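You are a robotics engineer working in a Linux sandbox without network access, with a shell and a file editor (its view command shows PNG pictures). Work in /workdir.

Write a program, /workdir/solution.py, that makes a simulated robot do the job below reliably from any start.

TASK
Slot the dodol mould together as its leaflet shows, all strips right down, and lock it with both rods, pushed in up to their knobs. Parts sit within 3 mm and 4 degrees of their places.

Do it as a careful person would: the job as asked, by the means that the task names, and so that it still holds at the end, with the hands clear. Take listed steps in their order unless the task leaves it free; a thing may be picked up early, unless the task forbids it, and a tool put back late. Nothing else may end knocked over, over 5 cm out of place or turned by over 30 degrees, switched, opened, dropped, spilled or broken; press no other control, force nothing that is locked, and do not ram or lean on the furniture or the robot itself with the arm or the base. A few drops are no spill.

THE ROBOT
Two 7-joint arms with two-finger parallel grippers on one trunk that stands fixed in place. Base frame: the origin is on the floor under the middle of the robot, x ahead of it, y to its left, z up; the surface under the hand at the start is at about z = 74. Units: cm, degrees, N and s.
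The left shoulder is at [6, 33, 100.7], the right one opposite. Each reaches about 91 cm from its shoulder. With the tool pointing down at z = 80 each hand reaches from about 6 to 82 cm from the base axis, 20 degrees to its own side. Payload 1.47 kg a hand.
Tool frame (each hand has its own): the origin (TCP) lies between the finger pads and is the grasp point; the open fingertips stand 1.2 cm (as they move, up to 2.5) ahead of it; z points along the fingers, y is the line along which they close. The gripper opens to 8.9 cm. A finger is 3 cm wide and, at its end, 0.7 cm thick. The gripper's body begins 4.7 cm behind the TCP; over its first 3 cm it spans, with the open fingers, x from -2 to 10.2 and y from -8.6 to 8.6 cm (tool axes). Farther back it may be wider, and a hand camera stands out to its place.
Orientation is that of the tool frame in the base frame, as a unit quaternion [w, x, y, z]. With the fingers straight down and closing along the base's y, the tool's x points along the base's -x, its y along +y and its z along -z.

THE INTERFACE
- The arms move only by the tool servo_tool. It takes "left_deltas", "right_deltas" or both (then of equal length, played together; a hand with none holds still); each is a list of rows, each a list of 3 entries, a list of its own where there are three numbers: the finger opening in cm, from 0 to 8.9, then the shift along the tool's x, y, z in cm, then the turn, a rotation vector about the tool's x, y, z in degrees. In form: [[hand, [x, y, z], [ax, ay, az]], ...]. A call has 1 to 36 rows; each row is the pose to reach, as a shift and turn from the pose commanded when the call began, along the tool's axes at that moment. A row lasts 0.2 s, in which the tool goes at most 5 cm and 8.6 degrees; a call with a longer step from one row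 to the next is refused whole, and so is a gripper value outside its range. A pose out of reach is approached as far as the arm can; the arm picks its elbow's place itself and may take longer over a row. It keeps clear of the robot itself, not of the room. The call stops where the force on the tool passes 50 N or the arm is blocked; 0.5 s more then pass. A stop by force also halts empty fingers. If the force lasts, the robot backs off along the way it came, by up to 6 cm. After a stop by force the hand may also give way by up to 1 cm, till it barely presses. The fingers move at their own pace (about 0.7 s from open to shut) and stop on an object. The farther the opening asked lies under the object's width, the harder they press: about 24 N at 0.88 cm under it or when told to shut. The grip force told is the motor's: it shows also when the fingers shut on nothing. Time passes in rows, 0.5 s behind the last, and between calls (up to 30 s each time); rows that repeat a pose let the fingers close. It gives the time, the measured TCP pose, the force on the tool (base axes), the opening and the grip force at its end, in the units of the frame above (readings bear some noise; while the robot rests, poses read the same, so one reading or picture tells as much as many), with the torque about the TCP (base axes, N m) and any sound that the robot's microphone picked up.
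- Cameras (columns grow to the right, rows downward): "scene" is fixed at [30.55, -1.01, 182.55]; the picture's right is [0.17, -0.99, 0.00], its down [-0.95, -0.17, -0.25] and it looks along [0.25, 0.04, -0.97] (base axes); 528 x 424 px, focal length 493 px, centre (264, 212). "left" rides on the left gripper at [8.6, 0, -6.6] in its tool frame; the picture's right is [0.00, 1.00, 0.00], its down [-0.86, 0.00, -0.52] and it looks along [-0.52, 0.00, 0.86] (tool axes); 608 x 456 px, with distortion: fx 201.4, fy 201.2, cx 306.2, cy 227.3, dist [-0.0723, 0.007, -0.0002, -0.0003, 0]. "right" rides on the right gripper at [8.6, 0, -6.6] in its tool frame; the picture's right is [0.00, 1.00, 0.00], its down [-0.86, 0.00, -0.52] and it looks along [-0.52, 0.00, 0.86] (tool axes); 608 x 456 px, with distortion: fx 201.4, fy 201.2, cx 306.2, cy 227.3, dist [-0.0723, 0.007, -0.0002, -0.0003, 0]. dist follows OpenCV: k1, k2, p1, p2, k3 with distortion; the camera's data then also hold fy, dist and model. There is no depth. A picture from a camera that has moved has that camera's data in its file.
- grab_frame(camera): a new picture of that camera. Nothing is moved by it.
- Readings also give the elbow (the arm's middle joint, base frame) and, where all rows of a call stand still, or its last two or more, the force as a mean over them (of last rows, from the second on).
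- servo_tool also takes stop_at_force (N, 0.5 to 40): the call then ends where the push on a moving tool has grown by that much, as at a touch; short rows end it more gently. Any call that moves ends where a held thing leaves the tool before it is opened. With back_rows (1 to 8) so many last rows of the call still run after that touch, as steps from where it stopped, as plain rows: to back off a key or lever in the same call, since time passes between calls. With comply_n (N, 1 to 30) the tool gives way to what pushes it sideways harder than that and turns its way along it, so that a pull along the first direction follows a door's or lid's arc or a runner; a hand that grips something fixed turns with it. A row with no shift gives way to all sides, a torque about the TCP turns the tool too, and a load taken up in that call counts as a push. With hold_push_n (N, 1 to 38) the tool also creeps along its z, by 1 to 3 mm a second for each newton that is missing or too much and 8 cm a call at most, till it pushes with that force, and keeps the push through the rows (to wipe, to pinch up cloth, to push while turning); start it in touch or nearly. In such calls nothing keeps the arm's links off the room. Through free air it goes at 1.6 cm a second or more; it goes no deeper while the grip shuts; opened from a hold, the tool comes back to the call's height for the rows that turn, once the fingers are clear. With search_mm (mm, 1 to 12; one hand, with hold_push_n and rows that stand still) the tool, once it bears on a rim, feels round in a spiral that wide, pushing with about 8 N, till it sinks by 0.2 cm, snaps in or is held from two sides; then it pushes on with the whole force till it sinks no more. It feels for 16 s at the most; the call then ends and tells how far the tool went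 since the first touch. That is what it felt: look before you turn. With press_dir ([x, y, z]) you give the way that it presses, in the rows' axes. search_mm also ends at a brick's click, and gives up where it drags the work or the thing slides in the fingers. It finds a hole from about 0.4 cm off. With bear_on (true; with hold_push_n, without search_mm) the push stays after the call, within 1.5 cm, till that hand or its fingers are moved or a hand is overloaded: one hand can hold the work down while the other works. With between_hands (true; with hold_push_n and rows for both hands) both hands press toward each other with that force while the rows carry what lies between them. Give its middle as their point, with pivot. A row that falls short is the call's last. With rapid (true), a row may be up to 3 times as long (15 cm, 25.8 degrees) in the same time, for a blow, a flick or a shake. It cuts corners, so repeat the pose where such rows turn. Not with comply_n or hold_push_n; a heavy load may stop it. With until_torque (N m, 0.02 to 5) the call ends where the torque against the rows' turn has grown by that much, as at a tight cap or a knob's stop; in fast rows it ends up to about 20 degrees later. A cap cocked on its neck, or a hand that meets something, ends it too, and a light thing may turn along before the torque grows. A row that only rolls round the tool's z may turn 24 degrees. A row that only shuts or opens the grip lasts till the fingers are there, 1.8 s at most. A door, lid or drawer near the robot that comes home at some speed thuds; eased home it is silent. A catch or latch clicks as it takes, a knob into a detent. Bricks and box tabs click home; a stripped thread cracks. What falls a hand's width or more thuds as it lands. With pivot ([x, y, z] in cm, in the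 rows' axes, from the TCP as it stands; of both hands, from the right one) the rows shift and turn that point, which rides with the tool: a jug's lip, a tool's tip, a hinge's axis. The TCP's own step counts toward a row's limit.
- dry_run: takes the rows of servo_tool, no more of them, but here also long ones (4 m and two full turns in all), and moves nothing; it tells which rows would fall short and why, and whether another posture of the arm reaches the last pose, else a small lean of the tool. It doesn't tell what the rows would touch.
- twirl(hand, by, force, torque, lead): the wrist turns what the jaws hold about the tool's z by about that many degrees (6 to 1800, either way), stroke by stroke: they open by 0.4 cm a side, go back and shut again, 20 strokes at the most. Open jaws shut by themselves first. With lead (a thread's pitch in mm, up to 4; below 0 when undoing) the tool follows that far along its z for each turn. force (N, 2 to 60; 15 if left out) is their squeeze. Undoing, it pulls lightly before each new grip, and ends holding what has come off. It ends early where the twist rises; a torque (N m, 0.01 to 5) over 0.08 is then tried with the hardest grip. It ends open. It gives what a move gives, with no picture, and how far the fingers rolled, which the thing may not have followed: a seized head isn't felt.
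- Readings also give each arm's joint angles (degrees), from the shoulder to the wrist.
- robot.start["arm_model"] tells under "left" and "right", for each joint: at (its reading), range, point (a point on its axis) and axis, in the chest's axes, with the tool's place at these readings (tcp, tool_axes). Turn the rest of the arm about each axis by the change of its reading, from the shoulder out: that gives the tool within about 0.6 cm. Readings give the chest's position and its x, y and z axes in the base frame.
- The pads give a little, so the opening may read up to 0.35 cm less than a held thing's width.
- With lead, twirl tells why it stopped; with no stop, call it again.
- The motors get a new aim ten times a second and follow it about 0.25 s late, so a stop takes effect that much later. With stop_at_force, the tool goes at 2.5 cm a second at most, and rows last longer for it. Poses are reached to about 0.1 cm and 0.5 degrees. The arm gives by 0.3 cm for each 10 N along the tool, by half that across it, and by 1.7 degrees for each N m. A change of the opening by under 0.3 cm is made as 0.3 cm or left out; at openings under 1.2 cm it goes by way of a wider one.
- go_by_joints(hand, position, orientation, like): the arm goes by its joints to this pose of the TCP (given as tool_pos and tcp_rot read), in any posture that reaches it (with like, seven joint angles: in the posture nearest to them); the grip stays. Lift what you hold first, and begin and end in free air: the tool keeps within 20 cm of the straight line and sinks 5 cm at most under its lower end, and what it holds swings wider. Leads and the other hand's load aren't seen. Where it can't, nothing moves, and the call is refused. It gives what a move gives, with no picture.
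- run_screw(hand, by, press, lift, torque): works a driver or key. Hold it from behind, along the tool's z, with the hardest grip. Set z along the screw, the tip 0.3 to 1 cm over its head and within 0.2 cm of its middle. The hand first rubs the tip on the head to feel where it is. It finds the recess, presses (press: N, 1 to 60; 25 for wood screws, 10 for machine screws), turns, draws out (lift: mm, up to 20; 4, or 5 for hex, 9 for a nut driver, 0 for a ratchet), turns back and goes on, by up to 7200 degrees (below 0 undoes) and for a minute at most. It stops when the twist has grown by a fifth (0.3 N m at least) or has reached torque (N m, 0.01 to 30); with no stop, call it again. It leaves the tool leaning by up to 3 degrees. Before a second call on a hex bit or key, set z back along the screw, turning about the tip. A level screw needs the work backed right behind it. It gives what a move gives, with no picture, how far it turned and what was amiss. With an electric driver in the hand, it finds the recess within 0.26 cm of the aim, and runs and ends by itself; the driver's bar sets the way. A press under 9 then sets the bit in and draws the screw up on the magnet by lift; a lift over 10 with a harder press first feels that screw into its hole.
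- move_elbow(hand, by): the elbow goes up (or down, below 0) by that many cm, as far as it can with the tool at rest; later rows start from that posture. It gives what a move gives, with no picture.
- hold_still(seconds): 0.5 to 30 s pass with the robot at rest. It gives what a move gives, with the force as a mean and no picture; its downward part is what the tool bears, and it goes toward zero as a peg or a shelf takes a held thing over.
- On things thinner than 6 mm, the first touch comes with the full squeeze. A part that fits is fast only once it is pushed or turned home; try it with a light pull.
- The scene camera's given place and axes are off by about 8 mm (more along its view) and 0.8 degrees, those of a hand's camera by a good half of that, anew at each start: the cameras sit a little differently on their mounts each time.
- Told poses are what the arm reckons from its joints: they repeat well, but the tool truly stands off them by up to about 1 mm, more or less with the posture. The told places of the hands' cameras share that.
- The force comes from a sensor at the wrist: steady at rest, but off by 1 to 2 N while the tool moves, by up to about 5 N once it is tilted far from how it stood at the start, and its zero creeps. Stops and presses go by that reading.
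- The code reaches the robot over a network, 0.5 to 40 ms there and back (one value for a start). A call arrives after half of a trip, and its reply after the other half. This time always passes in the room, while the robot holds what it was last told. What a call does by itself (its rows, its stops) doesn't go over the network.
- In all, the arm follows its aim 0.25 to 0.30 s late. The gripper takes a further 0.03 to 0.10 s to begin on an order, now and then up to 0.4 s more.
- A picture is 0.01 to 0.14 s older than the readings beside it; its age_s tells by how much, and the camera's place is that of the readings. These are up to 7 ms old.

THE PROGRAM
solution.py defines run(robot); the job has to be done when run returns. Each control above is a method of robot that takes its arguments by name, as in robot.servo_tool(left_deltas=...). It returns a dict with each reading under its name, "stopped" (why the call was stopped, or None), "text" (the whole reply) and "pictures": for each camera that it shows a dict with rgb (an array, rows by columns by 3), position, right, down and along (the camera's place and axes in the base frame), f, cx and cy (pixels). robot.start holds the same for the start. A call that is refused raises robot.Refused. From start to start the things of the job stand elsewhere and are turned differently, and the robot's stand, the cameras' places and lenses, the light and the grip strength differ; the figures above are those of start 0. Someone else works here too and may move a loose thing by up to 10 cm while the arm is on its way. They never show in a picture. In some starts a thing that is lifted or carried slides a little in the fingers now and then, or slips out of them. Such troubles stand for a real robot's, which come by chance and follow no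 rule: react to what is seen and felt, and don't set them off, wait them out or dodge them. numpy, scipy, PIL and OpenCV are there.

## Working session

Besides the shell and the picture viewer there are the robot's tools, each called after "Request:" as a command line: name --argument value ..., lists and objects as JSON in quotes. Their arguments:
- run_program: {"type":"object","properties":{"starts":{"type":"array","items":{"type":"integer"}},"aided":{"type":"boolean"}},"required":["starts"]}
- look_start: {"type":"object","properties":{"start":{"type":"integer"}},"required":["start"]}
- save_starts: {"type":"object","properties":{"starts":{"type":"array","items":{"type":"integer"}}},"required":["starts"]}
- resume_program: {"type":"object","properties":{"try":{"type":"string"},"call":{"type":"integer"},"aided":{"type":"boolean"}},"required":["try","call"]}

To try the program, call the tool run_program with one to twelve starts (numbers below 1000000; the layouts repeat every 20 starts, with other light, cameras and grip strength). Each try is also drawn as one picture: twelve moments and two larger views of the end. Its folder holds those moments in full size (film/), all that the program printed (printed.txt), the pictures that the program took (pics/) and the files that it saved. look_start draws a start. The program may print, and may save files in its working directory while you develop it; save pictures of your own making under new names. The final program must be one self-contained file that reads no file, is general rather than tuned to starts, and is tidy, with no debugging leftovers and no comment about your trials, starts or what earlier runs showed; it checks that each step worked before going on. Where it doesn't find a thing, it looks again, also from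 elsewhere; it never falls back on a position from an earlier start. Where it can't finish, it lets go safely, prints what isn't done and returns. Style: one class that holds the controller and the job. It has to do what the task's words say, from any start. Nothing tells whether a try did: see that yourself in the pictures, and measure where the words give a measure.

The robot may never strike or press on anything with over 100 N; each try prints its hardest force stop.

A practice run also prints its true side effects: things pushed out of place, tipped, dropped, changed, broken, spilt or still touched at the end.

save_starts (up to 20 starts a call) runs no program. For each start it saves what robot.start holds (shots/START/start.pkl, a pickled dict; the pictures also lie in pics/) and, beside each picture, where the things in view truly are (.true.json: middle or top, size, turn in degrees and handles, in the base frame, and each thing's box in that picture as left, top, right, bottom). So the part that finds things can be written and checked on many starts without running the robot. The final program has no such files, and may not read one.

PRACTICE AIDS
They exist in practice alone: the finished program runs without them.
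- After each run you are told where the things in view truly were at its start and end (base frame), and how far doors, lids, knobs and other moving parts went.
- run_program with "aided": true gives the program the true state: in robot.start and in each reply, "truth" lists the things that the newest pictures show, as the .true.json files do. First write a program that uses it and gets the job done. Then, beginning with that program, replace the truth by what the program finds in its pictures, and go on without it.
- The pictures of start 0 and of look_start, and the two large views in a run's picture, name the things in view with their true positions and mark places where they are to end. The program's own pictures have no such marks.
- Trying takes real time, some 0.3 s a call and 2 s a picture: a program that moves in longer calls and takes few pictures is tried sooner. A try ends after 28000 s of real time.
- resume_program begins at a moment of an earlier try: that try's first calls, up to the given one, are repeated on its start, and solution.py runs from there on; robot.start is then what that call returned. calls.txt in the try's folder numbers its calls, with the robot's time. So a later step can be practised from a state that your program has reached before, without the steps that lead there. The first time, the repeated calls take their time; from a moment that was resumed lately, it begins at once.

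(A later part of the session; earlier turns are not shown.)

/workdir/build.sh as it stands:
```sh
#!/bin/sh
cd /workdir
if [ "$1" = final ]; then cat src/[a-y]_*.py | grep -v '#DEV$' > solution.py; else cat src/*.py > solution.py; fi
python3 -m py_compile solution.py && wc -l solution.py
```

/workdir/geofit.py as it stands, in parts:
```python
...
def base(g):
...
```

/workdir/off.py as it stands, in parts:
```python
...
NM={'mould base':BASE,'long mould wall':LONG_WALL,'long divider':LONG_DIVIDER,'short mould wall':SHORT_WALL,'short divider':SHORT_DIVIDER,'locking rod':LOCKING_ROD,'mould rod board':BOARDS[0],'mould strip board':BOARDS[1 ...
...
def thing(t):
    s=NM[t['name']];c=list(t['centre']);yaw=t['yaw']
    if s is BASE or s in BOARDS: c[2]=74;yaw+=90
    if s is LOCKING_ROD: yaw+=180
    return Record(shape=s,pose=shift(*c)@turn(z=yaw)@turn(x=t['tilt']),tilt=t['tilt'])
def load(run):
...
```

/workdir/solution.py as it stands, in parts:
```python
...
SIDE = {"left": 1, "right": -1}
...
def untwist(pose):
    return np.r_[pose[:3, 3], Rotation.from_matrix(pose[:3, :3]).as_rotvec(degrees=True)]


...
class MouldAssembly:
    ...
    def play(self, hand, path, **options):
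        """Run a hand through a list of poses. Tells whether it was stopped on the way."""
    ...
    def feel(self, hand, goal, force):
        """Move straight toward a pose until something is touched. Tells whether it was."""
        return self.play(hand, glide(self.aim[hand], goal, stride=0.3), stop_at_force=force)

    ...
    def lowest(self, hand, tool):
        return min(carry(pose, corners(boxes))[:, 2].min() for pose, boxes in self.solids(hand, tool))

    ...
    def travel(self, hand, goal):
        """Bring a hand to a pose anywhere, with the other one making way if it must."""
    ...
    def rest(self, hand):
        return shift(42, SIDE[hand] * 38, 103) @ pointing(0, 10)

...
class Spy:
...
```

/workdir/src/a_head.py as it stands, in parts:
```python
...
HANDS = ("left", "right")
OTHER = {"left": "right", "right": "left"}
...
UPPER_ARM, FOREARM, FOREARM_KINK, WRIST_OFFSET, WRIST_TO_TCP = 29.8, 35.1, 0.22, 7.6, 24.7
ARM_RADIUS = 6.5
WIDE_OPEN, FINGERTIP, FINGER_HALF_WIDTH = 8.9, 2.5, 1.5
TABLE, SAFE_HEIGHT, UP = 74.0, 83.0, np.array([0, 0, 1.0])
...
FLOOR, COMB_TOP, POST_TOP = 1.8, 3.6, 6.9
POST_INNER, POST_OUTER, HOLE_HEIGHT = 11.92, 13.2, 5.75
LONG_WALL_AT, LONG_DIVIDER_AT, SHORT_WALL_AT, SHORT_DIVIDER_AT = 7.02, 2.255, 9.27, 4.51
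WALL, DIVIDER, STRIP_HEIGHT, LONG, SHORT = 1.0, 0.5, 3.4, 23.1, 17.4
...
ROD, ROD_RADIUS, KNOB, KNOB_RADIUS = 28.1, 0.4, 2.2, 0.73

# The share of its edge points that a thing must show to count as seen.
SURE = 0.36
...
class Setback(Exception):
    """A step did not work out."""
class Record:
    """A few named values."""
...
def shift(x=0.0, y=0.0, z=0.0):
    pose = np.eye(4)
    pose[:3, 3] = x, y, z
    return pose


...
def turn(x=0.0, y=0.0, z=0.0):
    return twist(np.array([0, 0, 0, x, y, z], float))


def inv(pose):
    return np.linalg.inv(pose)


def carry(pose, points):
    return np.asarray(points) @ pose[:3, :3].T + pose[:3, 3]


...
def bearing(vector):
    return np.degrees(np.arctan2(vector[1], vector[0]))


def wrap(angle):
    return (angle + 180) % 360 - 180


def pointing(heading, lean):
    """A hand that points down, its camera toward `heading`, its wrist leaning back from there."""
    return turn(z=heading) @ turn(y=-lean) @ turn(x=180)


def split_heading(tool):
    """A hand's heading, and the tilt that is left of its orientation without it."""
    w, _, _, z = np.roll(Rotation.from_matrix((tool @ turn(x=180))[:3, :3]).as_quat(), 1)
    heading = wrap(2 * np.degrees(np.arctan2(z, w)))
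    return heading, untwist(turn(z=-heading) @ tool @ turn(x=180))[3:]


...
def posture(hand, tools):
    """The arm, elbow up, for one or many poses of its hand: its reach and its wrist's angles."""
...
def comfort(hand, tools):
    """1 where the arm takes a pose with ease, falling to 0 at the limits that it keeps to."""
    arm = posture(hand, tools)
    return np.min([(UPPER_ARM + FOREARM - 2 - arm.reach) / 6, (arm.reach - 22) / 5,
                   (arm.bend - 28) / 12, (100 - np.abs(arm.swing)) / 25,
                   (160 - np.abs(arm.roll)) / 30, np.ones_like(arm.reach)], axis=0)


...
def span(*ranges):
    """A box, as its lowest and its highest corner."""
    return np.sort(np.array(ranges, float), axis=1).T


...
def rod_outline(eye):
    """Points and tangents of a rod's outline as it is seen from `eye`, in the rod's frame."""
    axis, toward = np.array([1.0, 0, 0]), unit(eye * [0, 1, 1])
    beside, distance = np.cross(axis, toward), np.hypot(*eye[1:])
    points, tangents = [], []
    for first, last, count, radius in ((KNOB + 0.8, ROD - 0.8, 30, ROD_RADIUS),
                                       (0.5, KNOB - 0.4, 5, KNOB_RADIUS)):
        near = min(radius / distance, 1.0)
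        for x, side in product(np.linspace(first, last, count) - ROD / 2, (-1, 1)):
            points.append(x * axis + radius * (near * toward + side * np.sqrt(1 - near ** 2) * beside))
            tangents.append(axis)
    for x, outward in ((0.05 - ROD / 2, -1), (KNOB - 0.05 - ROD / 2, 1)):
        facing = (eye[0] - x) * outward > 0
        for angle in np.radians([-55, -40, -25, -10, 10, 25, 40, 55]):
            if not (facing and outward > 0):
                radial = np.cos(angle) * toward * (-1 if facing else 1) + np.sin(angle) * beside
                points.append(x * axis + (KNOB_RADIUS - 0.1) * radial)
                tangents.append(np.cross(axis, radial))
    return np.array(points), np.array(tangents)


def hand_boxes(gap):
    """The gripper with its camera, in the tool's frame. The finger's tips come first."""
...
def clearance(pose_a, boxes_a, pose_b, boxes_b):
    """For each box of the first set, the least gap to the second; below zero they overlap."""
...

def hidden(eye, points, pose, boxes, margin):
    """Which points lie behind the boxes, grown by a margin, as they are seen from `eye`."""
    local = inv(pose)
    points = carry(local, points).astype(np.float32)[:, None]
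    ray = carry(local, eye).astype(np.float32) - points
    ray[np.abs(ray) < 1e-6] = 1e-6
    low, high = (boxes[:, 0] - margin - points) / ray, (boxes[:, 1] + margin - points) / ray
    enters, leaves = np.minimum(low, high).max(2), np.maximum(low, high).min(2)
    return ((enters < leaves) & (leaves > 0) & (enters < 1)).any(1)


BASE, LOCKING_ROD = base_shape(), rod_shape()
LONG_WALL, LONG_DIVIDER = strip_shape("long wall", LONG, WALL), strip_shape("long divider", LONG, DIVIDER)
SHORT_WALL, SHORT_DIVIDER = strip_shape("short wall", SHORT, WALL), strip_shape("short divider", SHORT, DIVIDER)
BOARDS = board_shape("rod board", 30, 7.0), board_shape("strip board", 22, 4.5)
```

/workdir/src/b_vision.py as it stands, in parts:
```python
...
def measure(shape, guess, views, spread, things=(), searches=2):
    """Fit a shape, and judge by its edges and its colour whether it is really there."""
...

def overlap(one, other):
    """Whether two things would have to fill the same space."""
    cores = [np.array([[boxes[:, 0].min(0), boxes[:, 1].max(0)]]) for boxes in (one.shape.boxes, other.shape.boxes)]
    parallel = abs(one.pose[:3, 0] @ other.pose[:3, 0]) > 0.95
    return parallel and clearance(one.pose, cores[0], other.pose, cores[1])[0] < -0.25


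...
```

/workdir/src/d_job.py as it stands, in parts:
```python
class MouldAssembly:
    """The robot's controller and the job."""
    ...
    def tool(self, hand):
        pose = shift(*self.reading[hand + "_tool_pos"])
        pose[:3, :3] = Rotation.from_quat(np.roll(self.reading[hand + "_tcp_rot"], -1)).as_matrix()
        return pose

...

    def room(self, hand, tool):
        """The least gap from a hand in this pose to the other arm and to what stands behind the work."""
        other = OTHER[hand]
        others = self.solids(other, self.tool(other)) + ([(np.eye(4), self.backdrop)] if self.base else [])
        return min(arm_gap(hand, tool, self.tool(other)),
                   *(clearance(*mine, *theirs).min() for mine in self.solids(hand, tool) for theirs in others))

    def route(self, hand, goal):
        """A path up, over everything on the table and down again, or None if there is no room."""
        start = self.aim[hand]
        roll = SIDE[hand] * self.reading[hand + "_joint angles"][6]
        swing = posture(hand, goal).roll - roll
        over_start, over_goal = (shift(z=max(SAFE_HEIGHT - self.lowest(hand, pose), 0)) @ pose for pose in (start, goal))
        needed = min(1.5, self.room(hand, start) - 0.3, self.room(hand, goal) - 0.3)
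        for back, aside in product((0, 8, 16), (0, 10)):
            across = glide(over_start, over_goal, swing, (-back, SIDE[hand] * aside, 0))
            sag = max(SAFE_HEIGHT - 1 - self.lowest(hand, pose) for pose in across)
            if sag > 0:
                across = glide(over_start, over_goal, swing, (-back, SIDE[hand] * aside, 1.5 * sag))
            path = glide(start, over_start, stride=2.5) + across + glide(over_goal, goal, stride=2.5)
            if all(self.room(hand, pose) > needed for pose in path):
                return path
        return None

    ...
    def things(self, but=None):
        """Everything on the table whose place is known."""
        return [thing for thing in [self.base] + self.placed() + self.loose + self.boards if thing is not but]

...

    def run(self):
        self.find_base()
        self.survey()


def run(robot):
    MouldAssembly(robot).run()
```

View /workdir/runs/011_start0/pics/000_scene.png

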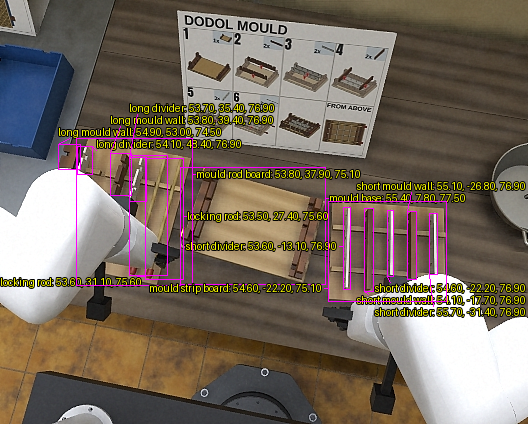

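View /workdir/runs/009_start17/film.png

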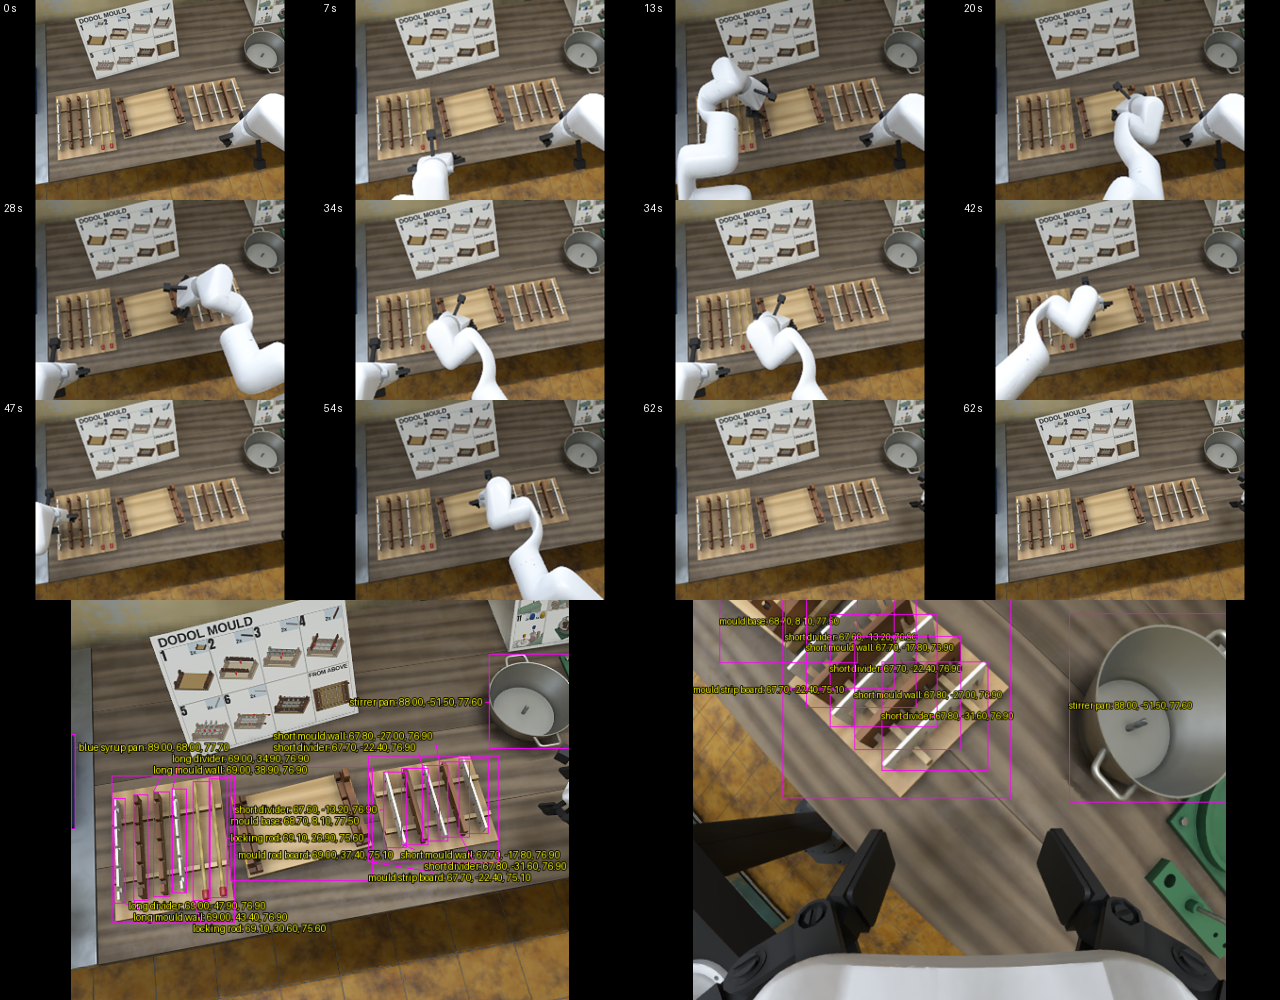

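```bash
cd /workdir && cp -r src tmp/src_ctx2 && python3 - <<'E'
import re
p='src/a_head.py'; s=open(p).read()
s=s.replace('''def hidden(eye, points, pose, boxes, margin):''','''def distance(points, pose, boxes):
    """The least distance from some points to some boxes."""
    points = carry(inv(pose), points)[:, None]
    return np.linalg.norm(points - np.clip(points, boxes[:, 0], boxes[:, 1]), axis=2).min()


def hidden(eye, points, pose, boxes, margin):''')
s=s.replace("beside, distance = np.cross(axis, toward), np.hypot(*eye[1:])","beside = np.cross(axis, toward)").replace("near = min(radius / distance, 1.0)","near = min(radius / np.hypot(*eye[1:]), 1.0)")
s=s.replace('''# The share of its edge points''','''# How much wider than a part the fingers stand to take it, to let it go and to pass it on.
TAKING, LEAVING, PASSING = 1.6, 0.8, 3.0

# The share of its edge points''')
open(p,'w').write(s)

p='src/b_vision.py'; s=open(p).read()
s=s.replace('''def overlap(one, other):''','''def remeasure(part, views, things):
    """Measure a part near its known pose, also on the chance that it lies quite level."""
    roll = np.degrees(np.arctan2(part.pose[2, 1], part.pose[2, 2]))
    level = shift(*part.pose[:3, 3]) @ turn(z=bearing(part.pose[:, 0])) @ turn(x=90 * round(roll / 90))
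    loose = [0.4, 0.3, 0.3, 0.01 if part.shape is LOCKING_ROD else 6, 1.5, 1.5]
    tries = [measure(part.shape, part.pose, views, loose, things),
             measure(part.shape, level, views, np.minimum(loose, [1, 1, 1, 1, 0.7, 0.7]), things)]
    return max(tries, key=lambda one: one.share)


def overlap(one, other):''')
open(p,'w').write(s)
E
cat > src/c_plan.py <<'E'


# ---------------------------------------------------------------- planning

def ways_to_grip(shape):
    """A hand's poses in a part's frame, each with its cost and the width that it spans."""
    rod = shape is LOCKING_ROD
    if rod:
        sides = [(roll, 0, 2 * ROD_RADIUS, (0.8, 0.5, 0.25)) for roll in range(0, 360, 20)]
        spots = [0, 3, -3, 5, -5, 9.5, -9.5]
    else:
        sides = [(roll, STRIP_HEIGHT / 2, shape.width, (1.9, 1.5, 1.1)) for roll in (0, 180)]
        sides += [(roll, shape.width / 2, STRIP_HEIGHT, (shape.width + 0.7, shape.width - 0.12, 0.27))
                  for roll in (90, 270)]
        spots = [x for x in np.arange(-4, 5) * (LONG_WALL_AT + LONG_DIVIDER_AT) / 4
                 if abs(x) < shape.length / 2 - FINGER_HALF_WIDTH]
    ways = []
    for (roll, surface, width, depths), heading, lean in product(sides, (0, 180), (0, 12, 24, 36, 48, -15)):
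        hand, rolled = pointing(heading, lean) @ shift(z=-FINGERTIP), turn(x=roll)
        ahead, sine = np.cos(np.radians(heading)), np.sin(np.radians(abs(lean)))
        for (rank, depth), x in product(enumerate(depths), spots):
            if lean == 0 or depth > FINGER_HALF_WIDTH * sine:
                tip = x + ahead * (depth + FINGER_HALF_WIDTH * sine) * np.tan(np.radians(lean)) / 2
                ways.append((abs(x) / 7 + abs(lean) / 50 + rank / 2, width,
                             rolled @ shift(tip, 0, surface - depth) @ hand))
        if rod and heading == 0 and 0 <= lean <= 36:
            tip = KNOB - ROD / 2 - 0.3 - FINGER_HALF_WIDTH * np.cos(np.radians(lean))
            ways.append((2 + lean / 50, 2 * KNOB_RADIUS, rolled @ shift(tip, 0, -1.0) @ hand))
    costs, widths, grips = map(np.array, zip(*ways))
    return Record(costs=costs, widths=widths, grips=grips)


def seats():
    """Each part's shape and its pose on the base, in the leaflet's order."""
    middle = FLOOR + STRIP_HEIGHT / 2
    lengthways = [(LONG_WALL, LONG_WALL_AT), (LONG_WALL, -LONG_WALL_AT),
                  (LONG_DIVIDER, LONG_DIVIDER_AT), (LONG_DIVIDER, -LONG_DIVIDER_AT)]
    crossways = [(SHORT_WALL, SHORT_WALL_AT), (SHORT_WALL, -SHORT_WALL_AT), (SHORT_DIVIDER, SHORT_DIVIDER_AT),
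                 (SHORT_DIVIDER, 0), (SHORT_DIVIDER, -SHORT_DIVIDER_AT)]
    places = [(shape, shift(x, 0, middle) @ turn(z=90)) for shape, x in lengthways]
    places += [(shape, shift(0, y, middle)) for shape, y in crossways]
    places += [(LOCKING_ROD, shift(x, ROD / 2 - KNOB - POST_OUTER, HOLE_HEIGHT) @ turn(z=90))
               for x in (LONG_WALL_AT, -LONG_WALL_AT)]
    return [Record(shape=shape, seat=seat, pose=None) for shape, seat in places]


def alike(shape):
    """The turns that leave a part looking the same."""
    if shape is LOCKING_ROD:
        return np.array([turn(x=angle) for angle in range(0, 360, 10)])
    return np.array([turn(), turn(z=180)])


def way_in(shape):
    """Where a part starts on its way into its seat, as a shift in the seat's frame."""
    return shift(x=KNOB - ROD - 1.5) if shape is LOCKING_ROD else shift(z=POST_TOP - FLOOR + 0.8)


def ends(shape):
    return np.array([[-shape.length / 2, 0, 0], [shape.length / 2, 0, 0]])


def meeting_places(middle):
    """Poses over the table in which a part may go from one hand to the other."""
    turns = np.array([turn(z=yaw) @ turn(x=roll) for yaw in range(0, 360, 15) for roll in range(0, 360, 15)])
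    return np.concatenate([shift(min(middle[0], 62) + ahead, middle[1] / 2, 92) @ turns for ahead in (0, -6)])


def strain(hand, tools, later, steepest=50):
    """The cost of holding a hand in each of some poses, and then in others; endless where it cannot."""
    ease = np.minimum(comfort(hand, tools), comfort(hand, later))
    upright = -tools[..., 2, 2] > np.cos(np.radians(steepest))
    return np.where((ease > 0) & upright, 1 - ease + 2 * np.abs(tools[..., 2, 1]), np.inf)


def cheapest(costs):
    """The indices of the costs that are not endless, the lowest first."""
    return np.argsort(costs)[:np.isfinite(costs).sum()]


def arm_balls(hand, tool):
    """The middles of balls that cover an arm from its gripper to its elbow."""
    arm = posture(hand, tool)
    return np.vstack([carry(tool, [[0, 0, -18], [0, 0, -WRIST_TO_TCP]]), np.linspace(arm.wrist, arm.elbow, 4)])


def arms_gap(hand, solids, other_solids):
    """The gap between the two arms. Their solids, as (pose, boxes), begin with the grippers."""
    balls, other_balls = arm_balls(hand, solids[0][0]), arm_balls(OTHER[hand], other_solids[0][0])
    return min(np.linalg.norm(balls[:, None] - other_balls, axis=2).min() - 2 * ARM_RADIUS,
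               *(distance(balls, *solid) - ARM_RADIUS for solid in other_solids),
               *(distance(other_balls, *solid) - ARM_RADIUS for solid in solids),
               *(clearance(*mine, *theirs).min() for mine in solids for theirs in other_solids))


def glide(start, goal, swing=None, bulge=(0, 0, 0), stride=4.2):
    """Even steps from one pose to another. The heading turns the way that is nearest to `swing`."""
    (heading, tilt), (last_heading, last_tilt) = split_heading(start), split_heading(goal)
    change = (swing or 0) + wrap(last_heading - heading - (swing or 0))
    way = goal[:3, 3] - start[:3, 3]
    count = int(max((np.linalg.norm(way) + 4 * np.linalg.norm(bulge)) / stride,
                    (abs(change) + np.linalg.norm(last_tilt - tilt)) / 7.8)) + 1
    return [shift(*(start[:3, 3] + u * way + 4 * u * (1 - u) * np.array(bulge))) @ turn(z=heading + u * change)
            @ turn(*(tilt + u * (last_tilt - tilt))) @ turn(x=180) for u in np.arange(1, count + 1) / count]


def patch(pose, half_x, half_y, height):
    """A grid of points on a level rectangle."""
    return carry(pose, list(product(np.linspace(-half_x, half_x, 15), np.linspace(-half_y, half_y, 15), [height])))
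E
python3 - <<'E'
p='/workdir/src/d_job.py'; s=open(p).read()
a=s.index('    def room(self'); b=s.index('    def route(self')
s=s[:a]+'''    def room(self, hand, tool, other_tool=None):
        """The least gap from a hand in this pose to the other arm and to what stands behind the work."""
        other, mine = OTHER[hand], self.solids(hand, tool)
        gaps = [clearance(*solid, np.eye(4), self.backdrop).min() for solid in mine if self.base]
        return min([arms_gap(hand, mine, self.solids(other, self.tool(other) if other_tool is None else other_tool))] + gaps)

'''+s[b:]
a=s.index('    def run(self)')
s=s[:a]+'''    # ------------------------------------------------------------ choosing grips

    def fits(self, tool, width, slack, more=(), margin=0.1):
        """Whether a hand in this pose, shut on a width or opened by some slack, touches nothing."""
        solids = [(thing.pose, thing.shape.boxes) for thing in self.things()] + list(more)
        solids += [(np.eye(4), self.backdrop), (np.eye(4), np.array([span((0, 99), (-99, 99), (0, TABLE))]))]
        boxes = np.vstack([hand_boxes(width + slack), hand_boxes(width + 0.6)[:2]])
        return all(clearance(tool, boxes, *solid).min() > margin for solid in solids)

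    def seatings(self, hand, seat, grips, widths, margin=0.15):
        """For each grip, the cost of seating the part with it, and the part's pose on the base."""
        costs, poses = np.full(len(grips), np.inf), np.array([seat.seat] * len(grips))
        useful = np.flatnonzero((seat.shape is not LOCKING_ROD) | (grips[:, 0, 3] < KNOB - ROD / 2))
        turned = alike(seat.shape)[:, None] @ grips[useful]
        home = self.base.pose @ seat.seat
        strains = strain(hand, home @ turned, home @ way_in(seat.shape) @ turned)
        for k, best, cost in zip(useful, strains.argmin(0), strains.min(0)):
            poses[k] = seat.seat @ alike(seat.shape)[best]
            if np.isfinite(cost) and self.fits(self.base.pose @ poses[k] @ grips[k], widths[k], LEAVING,
                                               [(home, seat.shape.boxes)], margin):
                costs[k] = cost
        return costs, poses

    def meetings(self, giver, shape, grip, width, costs):
        """The grips with which the other hand can take a part over, each with the part's pose for that."""
        ways, taker, back = self.ways[shape], OTHER[giver], shift(z=-8)
        poses = meeting_places(self.base.pose[:3, 3])
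        strains = strain(giver, poses @ grip, poses @ grip @ back, 65)
        poses, strains = poses[np.isfinite(strains)], strains[np.isfinite(strains)]
        giving = hand_boxes(width + PASSING)
        for k in cheapest(costs):
            other, taking = ways.grips[k], hand_boxes(ways.widths[k] + PASSING)
            pairs = (grip, other), (grip @ back, other), (grip, other @ back)
            if all(clearance(mine, giving, theirs, taking).min() > 1.5 for mine, theirs in pairs):
                for pose in poses[cheapest(strains + strain(taker, poses @ other, poses @ other @ back, 65))[:10]]:
                    if all(arms_gap(giver, [(pose @ mine, giving)], [(pose @ theirs, taking)]) > 1
                           for mine, theirs in pairs):
                        yield k, pose
                        break

    def handover_plan(self, giver, shape, grip, width, seating, count):
        """The first of so many handovers that end with a grip that seats the part, or None."""
        ways, taker = self.ways[shape], OTHER[giver]
        if np.isinf(seating[taker if count == 1 else giver]).all():
            return None
        for k, pose in islice(self.meetings(giver, shape, grip, width, seating[taker] if count == 1 else ways.costs), 12):
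            if count == 1 or self.handover_plan(taker, shape, ways.grips[k], ways.widths[k], seating, 1):
                return k, pose
        return None

    def seating_costs(self, seat):
        ways = self.ways[seat.shape]
        return {hand: ways.costs + self.seatings(hand, seat, ways.grips, ways.widths)[0] for hand in HANDS}

    def pick_plan(self, seat, seating):
        """The part, the hand and the grip that fill a seat with the fewest handovers."""
        ways = self.ways[seat.shape]
        choices = list(product([part for part in self.loose if part.shape is seat.shape], HANDS))
        if not choices:
            raise Setback(f"no {seat.shape.name} was found")
        costs = np.array([strain(hand, part.pose @ ways.grips, shift(z=7) @ part.pose @ ways.grips) for part, hand in choices])

        def picks(costs):
            for choice, k in zip(*np.unravel_index(cheapest(costs.ravel()), costs.shape)):
                part, hand = choices[choice]
                if all(self.fits(part.pose @ ways.grips[k] @ shift(z=-back), ways.widths[k], TAKING) for back in (0, 2)):
                    yield part, hand, k

        for part, hand, k in picks(costs + [seating[hand] for _, hand in choices]):
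            return part, hand, k
        for count in (1, 2):
            for part, hand, k in islice(picks(costs + ways.costs), 25):
                if self.handover_plan(hand, seat.shape, ways.grips[k], ways.widths[k], seating, count):
                    return part, hand, k
        raise Setback(f"no {seat.shape.name} can be gripped where it lies")

'''+s[a:]
open(p,'w').write(s)
E
cat > t8.py <<'E'
# offline planning on the true layouts
from off import *
import json
exec(open('src/d_job.py').read())
log=lambda *a:None
for st in map(int,sys.argv[1:]) if sys.argv[1:] else range(20):
    S=pickle.load(open(f'shots/{st}/start.pkl','rb'));T={}
    for f in glob.glob(f'shots/{st}/pics/*.true.json'):
        d=json.load(open(f));d=d['things'] if isinstance(d,dict) else d
        for t in d:
            if t['name'] in NM:T[tuple(t['centre'])]=t
    th=[thing(t) for t in T.values()]
    j=MouldAssembly(Record(start=S));j.base=[t for t in th if t.shape is BASE][0]
    if j.base.pose[0,0]<0:j.base.pose=j.base.pose@turn(z=180)
    j.loose=[t for t in th if t.shape.colour];j.boards=[t for t in th if t.shape in BOARDS]
    j.backdrop=j.base.pose[:3,3]+np.array([span((18,60),(-90,90),(0,8)),span((21,60),(-90,90),(0,30))])
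    t0=time.time();out=[]
    for seat in j.seats:
        w=j.ways[seat.shape];sg=j.seating_costs(seat)
        d=lambda h,k:'%s(%.0f,%.0f|%.1f)'%(h[0].upper(),w.grips[k][0,3],np.degrees(np.arcsin(abs(w.grips[k][0,2]))),w.costs[k])
        try:
            part,h,k=j.pick_plan(seat,sg);s=d(h,k);j.loose.remove(part)
            for _ in range(3):
                if np.isfinite(sg[h][k]):break
                k,P=j.handover_plan(h,seat.shape,w.grips[k],w.widths[k],sg,1) or j.handover_plan(h,seat.shape,w.grips[k],w.widths[k],sg,2);h=OTHER[h];s+='>'+d(h,k)
        except Setback as e: s='FAIL[%s%s]'%('none' if 'found' in str(e) else 'grip',[int(np.isfinite(sg[h]).sum()) for h in HANDS])
        out.append(s);seat.pose=j.base.pose@seat.seat
    print(st,j.base.pose[:2,3].round(),'%.0f'%bearing(j.base.pose[:,0]),'%.0fs'%(time.time()-t0),' '.join(out),flush=True)
E
ls shots/0 shots/0/pics; python3 t8.py 0 13 17
```

```text
shots/0:
pics
start.pkl

shots/0/pics:
000_left.json
000_left.png
000_left.true.json
000_right.json
000_right.png
000_right.true.json
000_scene.json
000_scene.png
000_scene.true.json
0 [55.  8.] -6 4s L(0,15|0.3) L(0,0|1.0)>R(7,0|1.5) L(0,0|0.0) L(0,15|0.3) L(-5,0|1.7) R(0,0|1.0) R(0,15|0.3) R(0,0|0.0) R(0,0|0.0) L(0,0|0.0)>R(-14,0|2.0) L(0,0|0.0)>R(-14,0|2.0)
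13 [70. -2.] 6 4s FAIL[grip[0, 0]] L(0,15|0.3) R(-10,36|3.0) L(0,15|0.3) R(0,0|0.0)>L(7,12|1.2)>R(-5,12|1.9) FAIL[grip[0, 10]] R(-5,0|0.7) R(-5,0|0.7) R(-5,0|0.7) FAIL[grip[0, 0]] L(0,0|0.0)>R(-14,0|2.0)
17 [69.  8.] 5 4s L(0,0|0.0)>R(7,12|1.2)>L(-0,36|0.7) L(0,0|0.0) L(0,0|0.0) L(-2,0|0.3) FAIL[grip[12, 0]] R(-0,12|1.2) L(-5,12|0.9) R(0,15|0.3) R(-5,0|0.7) FAIL[grip[0, 0]] L(0,0|0.0)>R(-14,0|2.0)
```

```bash
cd /workdir && (python3 t8.py 1 2 3 4 5 6 7 8 9 > tmp/o1.txt & python3 t8.py 10 11 12 14 15 16 18 19 > tmp/o2.txt; wait; cat tmp/o1.txt tmp/o2.txt); cat > t9.py <<'E'
from off import *
for (bx,by,a) in ((70,-2,6),(69,8,5),(69,-2,0)):
  B=shift(bx,by,74)@turn(z=a)
  for i in (0,2,4,9):
    seat=seats()[i];w=ways_to_grip(seat.shape)
    for h in HANDS:
        ok=(seat.shape is not LOCKING_ROD)|(w.grips[:,0,3]<KNOB-ROD/2)
        t=(B@seat.seat@alike(seat.shape)[:,None]@w.grips[ok]).reshape(-1,4,4);t=t[-t[:,2,2]>.64]
        p=posture(h,t);c=comfort(h,t);k=c.argmax()
        print(bx,by,seat.shape.name,h,'best %.2f reach %.1f bend %.0f swing %.0f roll %.0f'%(c[k],p.reach[k],p.bend[k],p.swing[k],p.roll[k]),t[k,:3,3],t[k,:3,2])
E
python3 t9.py
```

```text
1 [67.  2.] 2 4s L(0,0|0.0)>R(7,12|1.2)>L(-0,36|0.7) L(0,0|0.0) L(0,15|0.3) L(0,0|0.0) R(0,0|0.0)>L(7,12|1.2)>R(-5,12|1.9) R(0,0|1.0) R(0,15|0.3) R(0,15|0.3) R(-5,0|0.7) L(0,0|0.0)>R(-14,0|2.0) L(0,0|0.0)>R(-14,0|2.0)
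2 [59.  3.] -3 4s L(0,15|0.3) L(0,0|0.0) L(0,0|0.0) L(0,0|0.0) R(5,0|1.7) R(0,0|1.0) R(0,15|0.3) R(0,0|0.0) R(0,0|0.0) L(0,0|0.0)>R(-14,0|2.0) L(0,0|0.0)>R(-14,0|2.0)
3 [57. -7.] -6 4s R(-0,36|0.7) L(0,15|0.3) L(0,15|0.3) L(0,15|0.3) R(0,0|1.0) R(-0,0|1.0) R(0,0|0.0) R(0,15|0.3) R(0,15|0.3) L(0,0|0.0)>R(-14,0|2.0) L(3,0|0.4)>R(-14,0|2.0)
4 [65. -1.] 1 4s L(0,0|0.0)>R(7,12|1.2)>L(-0,36|0.7) L(0,0|0.0) L(0,15|0.3) L(0,0|0.0) R(5,0|1.7) L(5,0|1.2)>R(-5,0|1.7) R(0,15|0.3) R(0,0|0.0) R(0,0|0.0) L(0,0|0.0)>R(-14,0|2.0) L(0,0|0.0)>R(-14,0|2.0)
5 [60. 13.] 6 3s L(0,0|0.0) L(0,0|0.0) L(0,0|0.0) L(0,0|0.0) L(0,0|1.0) R(0,0|1.0) L(0,0|0.0) R(0,15|0.3) R(0,15|0.3) L(0,0|0.0)>R(-14,12|2.2) L(0,0|0.0)>R(-14,0|2.0)
6 [62.  3.] 0 4s L(0,15|0.3) L(0,0|0.0) L(0,15|0.3) L(0,0|0.0) R(5,0|1.7) R(0,0|1.0) R(0,15|0.3) R(0,0|0.0) R(0,0|0.0) L(0,0|0.0)>R(-14,12|2.2) L(3,0|0.4)>R(-14,0|2.0)
7 [52.  8.] 4 4s L(0,15|0.3) L(0,15|0.3) L(0,0|0.0) L(0,15|0.3) R(5,0|1.7) R(0,0|1.0) R(0,0|0.0) R(0,0|0.0) R(0,0|0.0) L(0,0|0.0)>R(-14,0|2.0) L(0,0|0.0)>R(-14,0|2.0)
8 [68. -2.] 4 3s L(0,0|0.0)>R(7,12|1.2)>L(-5,36|1.4) L(0,0|0.0) L(-3,12|0.6) L(0,0|0.0) R(-0,12|1.2) R(0,0|1.0) R(-5,0|0.7) R(-5,0|0.7) R(-5,0|0.7) L(0,0|0.0)>R(-14,0|2.0) L(0,0|0.0)>R(-14,0|2.0)
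9 [58.  8.] -4 4s L(0,0|0.0) L(-0,0|0.0) L(0,0|0.0) L(0,0|0.0) L(-5,0|1.7) R(0,0|1.0) R(0,15|0.3) R(0,0|0.0) R(0,0|0.0) L(0,0|0.0)>R(-14,0|2.0) L(0,0|0.0)>R(-14,0|2.0)
10 [67.  3.] 4 4s L(5,15|1.0) L(-9,0|2.3)>R(-0,0|0.0) L(0,15|0.3) L(0,0|0.0) R(0,0|0.0)>L(7,12|1.2)>R(-5,12|1.9) R(0,0|1.0) R(0,15|0.3) R(0,15|0.3) R(-5,0|0.7) L(0,0|0.0)>R(-14,0|2.0) L(0,0|0.0)>R(-14,0|2.0)
11 [49.  9.] 4 4s L(0,15|0.3) L(0,15|0.3) L(0,15|0.3) L(0,15|0.3) L(0,0|1.0) L(0,0|1.0)>R(-5,12|1.9) L(0,0|0.0) R(0,0|0.0) R(0,15|0.3) L(3,0|0.4)>R(-14,0|2.0) L(3,0|0.4)>R(-14,0|2.0)
12 [56. 13.] 8 4s L(0,15|0.3) L(0,15|0.3) L(0,0|0.0) L(0,15|0.3) L(0,0|1.0) R(0,0|1.0) L(0,0|0.0) R(0,15|0.3) R(0,0|0.0) L(0,0|0.0)>R(-14,12|2.2) L(0,0|0.0)>R(-14,0|2.0)
14 [65.  7.] 4 4s L(0,15|0.3) L(0,0|0.0) L(0,0|0.0) L(0,0|0.0) R(0,0|0.0)>L(7,12|1.2)>R(-5,12|1.9) R(0,0|1.0) R(0,15|0.3) R(0,15|0.3) R(-5,0|0.7) L(0,0|0.0)>R(-14,0|2.0) L(0,0|0.0)>R(-14,0|2.0)
15 [57. -2.] -7 4s L(0,15|0.3) L(0,15|0.3) L(0,15|0.3) L(0,15|0.3) R(0,0|1.0) R(0,0|1.0) R(0,0|0.0) R(0,0|0.0) R(0,15|0.3) L(0,0|0.0)>R(-14,0|2.0) L(3,0|0.4)>R(-14,0|2.0)
16 [59.  3.] 3 4s L(0,15|0.3) L(0,0|0.0) L(0,0|0.0) L(0,0|0.0) R(5,0|1.7) R(0,0|1.0) R(0,0|0.0) R(0,0|0.0) R(0,0|0.0) L(0,0|0.0)>R(-14,0|2.0) L(0,0|0.0)>R(-14,0|2.0)
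18 [59.  8.] 2 4s L(0,0|0.0) L(-0,15|0.3) L(0,0|0.0) L(0,0|0.0) R(-5,0|1.7) R(0,0|1.0) L(-0,15|0.3) R(0,15|0.3) R(0,0|0.0) R(-14,12|2.2) L(0,15|0.3)>R(-14,0|2.0)
19 [60. 13.] 3 4s L(0,0|0.0) L(0,0|0.0) L(0,0|0.0) L(0,0|0.0) R(0,0|0.0)>L(7,12|1.2)>R(-5,12|1.9) R(-0,0|1.0) L(0,0|0.0) R(0,15|0.3) R(0,15|0.3) L(0,0|0.0)>R(-14,0|2.0) L(0,0|0.0)>R(-14,0|2.0)
70 -2 long wall left best 0.21 reach 61.6 bend 59 swing -57 roll -106 [75.97  8.36 79.37] [ 0.08 -0.74 -0.67]
70 -2 long wall right best -0.58 reach 66.4 bend 80 swing 37 roll 97 [ 78.03 -11.24  80.12] [-0.06  0.58 -0.81]
70 -2 long divider left best 0.91 reach 57.4 bend 54 swing -62 roll -113 [71.23  7.86 79.37] [ 0.08 -0.74 -0.67]
70 -2 long divider right best 0.17 reach 61.9 bend 63 swing 27 roll 97 [ 73.26 -11.44  79.58] [-0.04  0.4  -0.91]
70 -2 short wall left best 1.00 reach 54.6 bend 52 swing -0 roll 31 [62.11  6.49 79.8 ] [ 0. -0. -1.]
70 -2 short wall right best 1.00 reach 56.5 bend 42 swing -9 roll -37 [61.83  6.46 79.75] [ 0.21  0.02 -0.98]
70 -2 rod left best -0.74 reach 67.3 bend 46 swing 51 roll 165 [ 77.41 -16.3   80.71] [ 0.76  0.08 -0.64]
70 -2 rod right best 0.66 reach 58.9 bend 41 swing 37 roll 117 [ 78.21 -17.11  80.96] [ 0.27  0.44 -0.86]
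69 8 long wall left best 0.37 reach 60.7 bend 61 swing -42 roll -104 [75.12 18.6  80.12] [ 0.05 -0.59 -0.81]
69 8 long wall right best -0.59 reach 66.4 bend 74 swing 50 roll 98 [76.84 -1.03 79.37] [-0.06  0.74 -0.67]
69 8 long divider left best 1.00 reach 56.5 bend 51 swing -31 roll -97 [70.4  17.89 79.58] [ 0.04 -0.41 -0.91]
69 8 long divider right best 0.14 reach 62.1 bend 64 swing 55 roll 108 [72.09 -1.45 79.37] [-0.06  0.74 -0.67]
69 8 short wall left best 1.00 reach 50.2 bend 46 swing -0 roll 22 [61.26 16.63 79.8 ] [ 0. -0. -1.]
69 8 short wall right best 0.65 reach 59.0 bend 39 swing -25 roll -57 [60.63 16.57 80.38] [ 0.41  0.04 -0.91]
69 8 rod left best 0.06 reach 62.0 bend 34 swing 45 roll 158 [76.34 -6.42 80.9 ] [ 0.64  0.06 -0.77]
69 8 rod right best 0.62 reach 59.2 bend 36 swing 35 roll 107 [76.94 -7.25 80.96] [ 0.28  0.43 -0.86]
69 -2 long wall left best -0.07 reach 63.3 bend 67 swing -53 roll -105 [76.02  7.68 79.37] [-0.   -0.74 -0.67]
69 -2 long wall right best -0.01 reach 63.0 bend 66 swing 40 roll 100 [ 76.02 -12.02  80.12] [ 0.    0.59 -0.81]
69 -2 long divider left best 0.64 reach 59.0 bend 60 swing -58 roll -114 [71.25  7.68 79.37] [-0.   -0.74 -0.67]
69 -2 long divider right best 0.73 reach 58.5 bend 58 swing 44 roll 106 [ 71.25 -12.02  80.12] [ 0.    0.59 -0.81]
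69 -2 short wall left best 1.00 reach 54.2 bend 51 swing -0 roll 25 [62.04  7.27 79.8 ] [ 0. -0. -1.]
69 -2 short wall right best 0.95 reach 57.2 bend 45 swing -10 roll -44 [61.67  7.27 80.55] [ 0.21 -0.   -0.98]
69 -2 rod left best -0.32 reach 64.8 bend 40 swing 52 roll 160 [ 74.87 -17.    80.71] [ 0.77 -0.   -0.64]
69 -2 rod right best 1.00 reach 56.6 bend 43 swing 56 roll 130 [ 75.67 -18.18  80.71] [ 0.28  0.59 -0.76]
```

```bash
cd /workdir && python3 - <<'E'
import pickle
S=pickle.load(open('shots/13/start.pkl','rb'))
print(S['arm_model']['left'])
E
cat runs/007_start13/printed.txt | head -50 | cut -c1-200
```

```text
{'at': [40.85, -7.8, -11.78, 115.64, -1.67, 72.01, -150.3], 'range': [[-175.0, 175.0], [-116.0, 118.0], [-175.0, 175.0], [-3.0, 181.0], [-175.0, 175.0], [-95.0, 178.0], [-175.0, 175.0]], 'point': [[6.0, 33.0, 0.0], [6.0, 33.0, 0.0], [2.99, 35.6, 29.03], [7.54, 33.08, 29.73], [38.03, 15.96, 26.52], [38.03, 15.96, 26.52], [44.64, 12.2, 16.82]], 'axis': [[0.0, 0.0, -1.0], [0.654, 0.7565, 0.0], [0.1027, -0.0888, -0.9907], [0.4873, 0.8728, -0.0277], [-0.8263, 0.4711, 0.3088], [0.4953, 0.8687, 0.0001], [-0.0001, 0.0, 1.0]], 'slides': [False, False, False, False, False, False, False], 'tcp': [44.64, 12.2, 1.84], 'tool_axes': [[-1.0, -0.0002, -0.0001], [-0.0002, 1.0, 0.0], [0.0001, 0.0, -1.0]]}
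```

```bash
cd /workdir && cat > exp.py <<'E'
def run(robot):
    job=MouldAssembly(Spy(robot));_JOB.append(job)
    for h in HANDS: job.travel(h,job.rest(h))
    rng=np.random.default_rng(5);n=0
    while n<44:
        h=HANDS[n//22]
        if n==22: job.travel('left',job.rest('left'))
        T=shift(rng.uniform(68,82),SIDE[h]*rng.uniform(-15,45),86)@turn(y=-rng.uniform(0,45)*rng.integers(2))@pointing(rng.choice([0,-90*SIDE[h]])+rng.uniform(-8,8),rng.uniform(0,48))
        p=posture(h,T)
        if -T[2,2]<.64 or abs(p.swing)>100 or abs(p.roll)>160 or p.reach>65.5 or job.lowest(h,T)<82:continue
        if not (p.reach>62.5 and p.bend>28 if n%2 else p.bend<26 and p.reach<63):continue
        n+=1
        path=job.route(h,T);job.play(h,path+[T]*2);lag=untwist(inv(T)@job.tool(h));j1=job.reading[h+'_joint angles']
        T2=shift(z=-2)@T;st=job.feel(h,T2,8);lag2=untwist(inv(T2)@job.tool(h))
        log('RES %s reach %.1f bend %.0f swing %.0f roll %.0f lag %.2f %.1f | %.2f %.1f %s'%(h,p.reach,p.bend,p.swing,p.roll,np.linalg.norm(lag[:3]),np.linalg.norm(lag[3:]),np.linalg.norm(lag2[:3]),np.linalg.norm(lag2[3:]),st),np.round(j1).astype(int))
        job.travel(h,shift(58,SIDE[h]*25,95)@pointing(0,10))
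E
./build.sh && cat exp.py >> solution.py
```

```text
1149 solution.py
```

Request:
run_program --starts '[11]'

```text
start 11: the program ran to its end; ended at 419 s after 151 calls; force stops 0; side effects: none; picture: runs/012_start11/film.png
truly, at the start (base frame, cm): mould base middle [49.2, 8.8, 77.5], turned -86.0 degrees; long divider middle [44.2, 48.7, 76.9], turned 0.0 degrees; long mould wall middle [46.4, 52.1, 75.7], turned 3.0 degrees; long mould wall middle [44.3, 39.7, 76.9], turned 0.0 degrees; long divider middle [44.3, 35.7, 76.9], turned 0.0 degrees; short divider middle [44.9, -13.5, 76.9], turned 11.0 degrees; short mould wall middle [45.8, -18.0, 76.9], turned 11.0 degrees; short divider middle [46.7, -22.5, 76.9], turned 11.0 degrees; short mould wall middle [33.9, -25.6, 74.5], turned -78.0 degrees; short divider middle [48.5, -31.5, 76.9], turned 11.0 degrees; locking rod middle [44.4, 31.4, 75.6], turned -180.0 degrees; locking rod middle [44.4, 27.7, 75.6], turned -180.0 degrees; mould rod board middle [44.3, 38.2, 75.1], turned -89.0 degrees; mould strip board middle [46.7, -22.5, 75.1], turned -79.0 degrees; mould leaflet middle [82.2, 7.8, 87.3], turned -74.0 degrees
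truly, at the end (base frame, cm): mould base middle [49.2, 8.8, 77.5], turned -86.0 degrees; long divider middle [44.2, 48.7, 76.9], turned 0.0 degrees; long mould wall middle [46.4, 52.1, 75.7], turned 3.0 degrees; long mould wall middle [44.3, 39.7, 76.9], turned 0.0 degrees; long divider middle [44.3, 35.7, 76.9], turned 0.0 degrees; short divider middle [44.9, -13.5, 76.9], turned 11.0 degrees; short mould wall middle [45.8, -18.0, 76.9], turned 11.0 degrees; short divider middle [46.7, -22.5, 76.9], turned 11.0 degrees; short mould wall middle [33.9, -25.6, 74.5], turned -78.0 degrees; short divider middle [48.5, -31.5, 76.9], turned 11.0 degrees; locking rod middle [44.4, 31.4, 75.6], turned -180.0 degrees; locking rod middle [44.4, 27.7, 75.6], turned -180.0 degrees; mould strip board middle [46.7, -22.5, 75.1], turned -79.0 degrees; mould rod board middle [44.3, 38.2, 75.1], turned -89.0 degrees; stirrer pan middle [68.0, -51.5, 77.6], turned -90.0 degrees
```

```bash
cd /workdir && grep -E 'RES|UNW' runs/012_start11/log.txt | cut -c7-
```

```text
RES left reach 51.5 bend 5 swing -80 roll 6 lag 0.06 0.3 | 0.08 0.3 False [  8  40  -6  95  43   4 -44]
RES left reach 63.9 bend 42 swing 36 roll 58 lag 0.13 0.2 | 0.23 0.1 False [ 47  72 -38  43  12  40  42]
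RES left reach 47.9 bend 11 swing -21 roll -19 lag 0.04 0.2 | 0.07 0.2 False [ 14  33 -21 105  46  17 -43]
RES left reach 65.2 bend 71 swing 3 roll 11 lag 0.42 0.1 | 0.48 0.1 False [ 23  73 -26  24  24  71   6]
RES left reach 57.4 bend 24 swing 24 roll -47 lag 0.46 0.3 | 0.45 0.3 False [ 34  47 -12  81  -8  22 -55]
RES left reach 64.4 bend 59 swing -6 roll -69 lag 0.42 0.3 | 0.45 0.3 False [ 33  64  -2  40   8  58 -70]
RES left reach 50.3 bend 21 swing 51 roll 64 lag 0.43 0.3 | 0.44 0.3 False [ 57  38 -35 105   1  13  36]
RES left reach 64.9 bend 70 swing -3 roll -71 lag 0.40 0.3 | 0.52 0.5 False [ 17  66  -9  36  12  66 -74]
RES left reach 51.6 bend 23 swing -10 roll -97 lag 0.21 0.6 | 0.16 0.6 False [   5   35   -7   97   18   24 -102]
RES left reach 63.2 bend 45 swing 32 roll 58 lag 0.27 0.8 | 0.24 0.8 False [ 53  66 -31  50   6  42  43]
RES left reach 53.2 bend 25 swing -5 roll -9 lag 0.18 0.5 | 0.16 0.5 False [ 13  40 -25  91  33  30 -26]
RES left reach 65.5 bend 96 swing -40 roll -109 lag 0.32 2.0 | 1.18 0.9 False [ -10   71   -7   31   46   93 -111]
RES left reach 45.0 bend 10 swing -7 roll -6 lag 0.16 0.2 | 0.21 0.2 False [ 30  28 -25 113  41  14 -34]
RES left reach 64.8 bend 46 swing 40 roll 59 lag 0.17 0.2 | 0.10 0.3 False [ 52  80 -45  33  13  41  48]
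RES left reach 55.8 bend 20 swing 36 roll 46 lag 0.14 0.2 | 0.11 0.2 False [ 45  51 -36  85  27  19   9]
RES left reach 65.2 bend 82 swing -16 roll -81 lag 0.34 0.2 | 0.11 0.3 False [  6  74 -16  20  31  84 -83]
RES left reach 50.1 bend 10 swing 35 roll -66 lag 0.07 0.1 | 0.10 0.1 False [  8  35   4 101 -35  11 -52]
RES left reach 64.1 bend 59 swing 11 roll 33 lag 0.15 0.3 | 0.15 0.3 False [ 36  63   2  43 -13  58  34]
RES left reach 48.0 bend 20 swing 10 roll 16 lag 0.15 0.1 | 0.10 0.1 False [ 11  28  -4 108  -6  20  14]
RES left reach 63.4 bend 88 swing -27 roll -119 lag 0.12 0.3 | 0.16 0.3 False [ -23   59   11   49   19   85 -116]
RES left reach 53.9 bend 7 swing -1 roll -1 lag 0.18 0.1 | 0.16 0.1 False [-5 43 -2 91  5  7 -4]
RES left reach 64.2 bend 81 swing -16 roll -101 lag 0.16 0.3 | 0.09 0.3 False [ -8  62  12  41   6  80 -98]
RES right reach 46.9 bend 21 swing 31 roll 117 lag 0.10 0.3 | 0.12 0.3 False [   4   26    4  111   27   20 -118]
RES right reach 63.0 bend 33 swing -33 roll -43 lag 0.05 0.1 | 0.14 0.2 False [ 42  67 -28  52   5  29  28]
RES right reach 55.4 bend 10 swing -38 roll -25 lag 0.09 0.1 | 0.09 0.2 False [ 32  48 -18  86  14   8   3]
RES right reach 64.6 bend 74 swing 12 roll 67 lag 0.10 0.2 | 0.06 0.2 False [ 27  67  -4  33  16  75 -68]
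RES right reach 59.1 bend 25 swing -64 roll -72 lag 0.11 0.1 | 0.10 0.1 False [ 59  60 -37  75   0  13  45]
RES right reach 63.2 bend 71 swing -1 roll -17 lag 0.10 0.3 | 0.06 0.3 False [ 26  58 -22  49  19  72  10]
RES right reach 48.7 bend 9 swing -66 roll -26 lag 0.07 0.1 | 0.11 0.1 False [ 38  36 -23 106  13   4   4]
RES right reach 64.2 bend 45 swing 26 roll 84 lag 0.05 0.2 | 0.08 0.4 False [ 20  68   8  40  16  44 -81]
RES right reach 45.6 bend 12 swing -10 roll -10 lag 0.07 0.3 | 0.10 0.3 False [ 26  28 -24 113  26  13 -14]
RES right reach 64.0 bend 78 swing 5 roll 92 lag 0.11 0.1 | 0.12 0.2 False [  5  61 -15  42  18  79 -96]
RES right reach 51.6 bend 7 swing -50 roll -16 lag 0.14 0.4 | 0.04 0.4 False [ 27  42 -21  97  28   6  -9]
RES right reach 63.1 bend 47 swing 23 roll 83 lag 0.09 0.1 | 0.08 0.1 False [ 21  61   1  50  22  47 -83]
RES right reach 57.3 bend 16 swing -34 roll -37 lag 0.13 0.2 | 0.11 0.2 False [ 36  53 -28  79  23  15   6]
RES right reach 64.3 bend 59 swing 45 roll 81 lag 0.06 0.1 | 0.07 0.1 False [ 24  69   6  39  39  57 -81]
RES right reach 58.4 bend 22 swing -33 roll -43 lag 0.03 0.3 | 0.07 0.3 False [ 44  55 -31  75  20  20  14]
RES right reach 63.7 bend 56 swing 32 roll 69 lag 0.05 0.3 | 0.09 0.3 False [ 30  64  -1  45  32  56 -70]
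RES right reach 45.7 bend 15 swing 26 roll 31 lag 0.13 0.3 | 0.12 0.2 False [ 15  28 -26 111  49  22 -52]
RES right reach 64.4 bend 58 swing 44 roll 111 lag 0.09 0.4 | 0.29 0.5 False [   9   70    7   38   37   56 -110]
RES right reach 46.5 bend 8 swing 15 roll 8 lag 0.04 0.1 | 0.07 0.1 False [ 24  31 -21 109  44  12 -37]
RES right reach 62.9 bend 68 swing 32 roll 90 lag 0.05 0.2 | 0.04 0.3 False [ 15  59 -11  51  41  70 -93]
RES right reach 57.8 bend 20 swing -52 roll -58 lag 0.08 0.1 | 0.09 0.2 False [ 49  58 -39  78  25  15  18]
RES right reach 63.5 bend 54 swing -9 roll -31 lag 0.14 0.2 | 0.07 0.2 False [ 36  65 -34  46  27  56  18]
```

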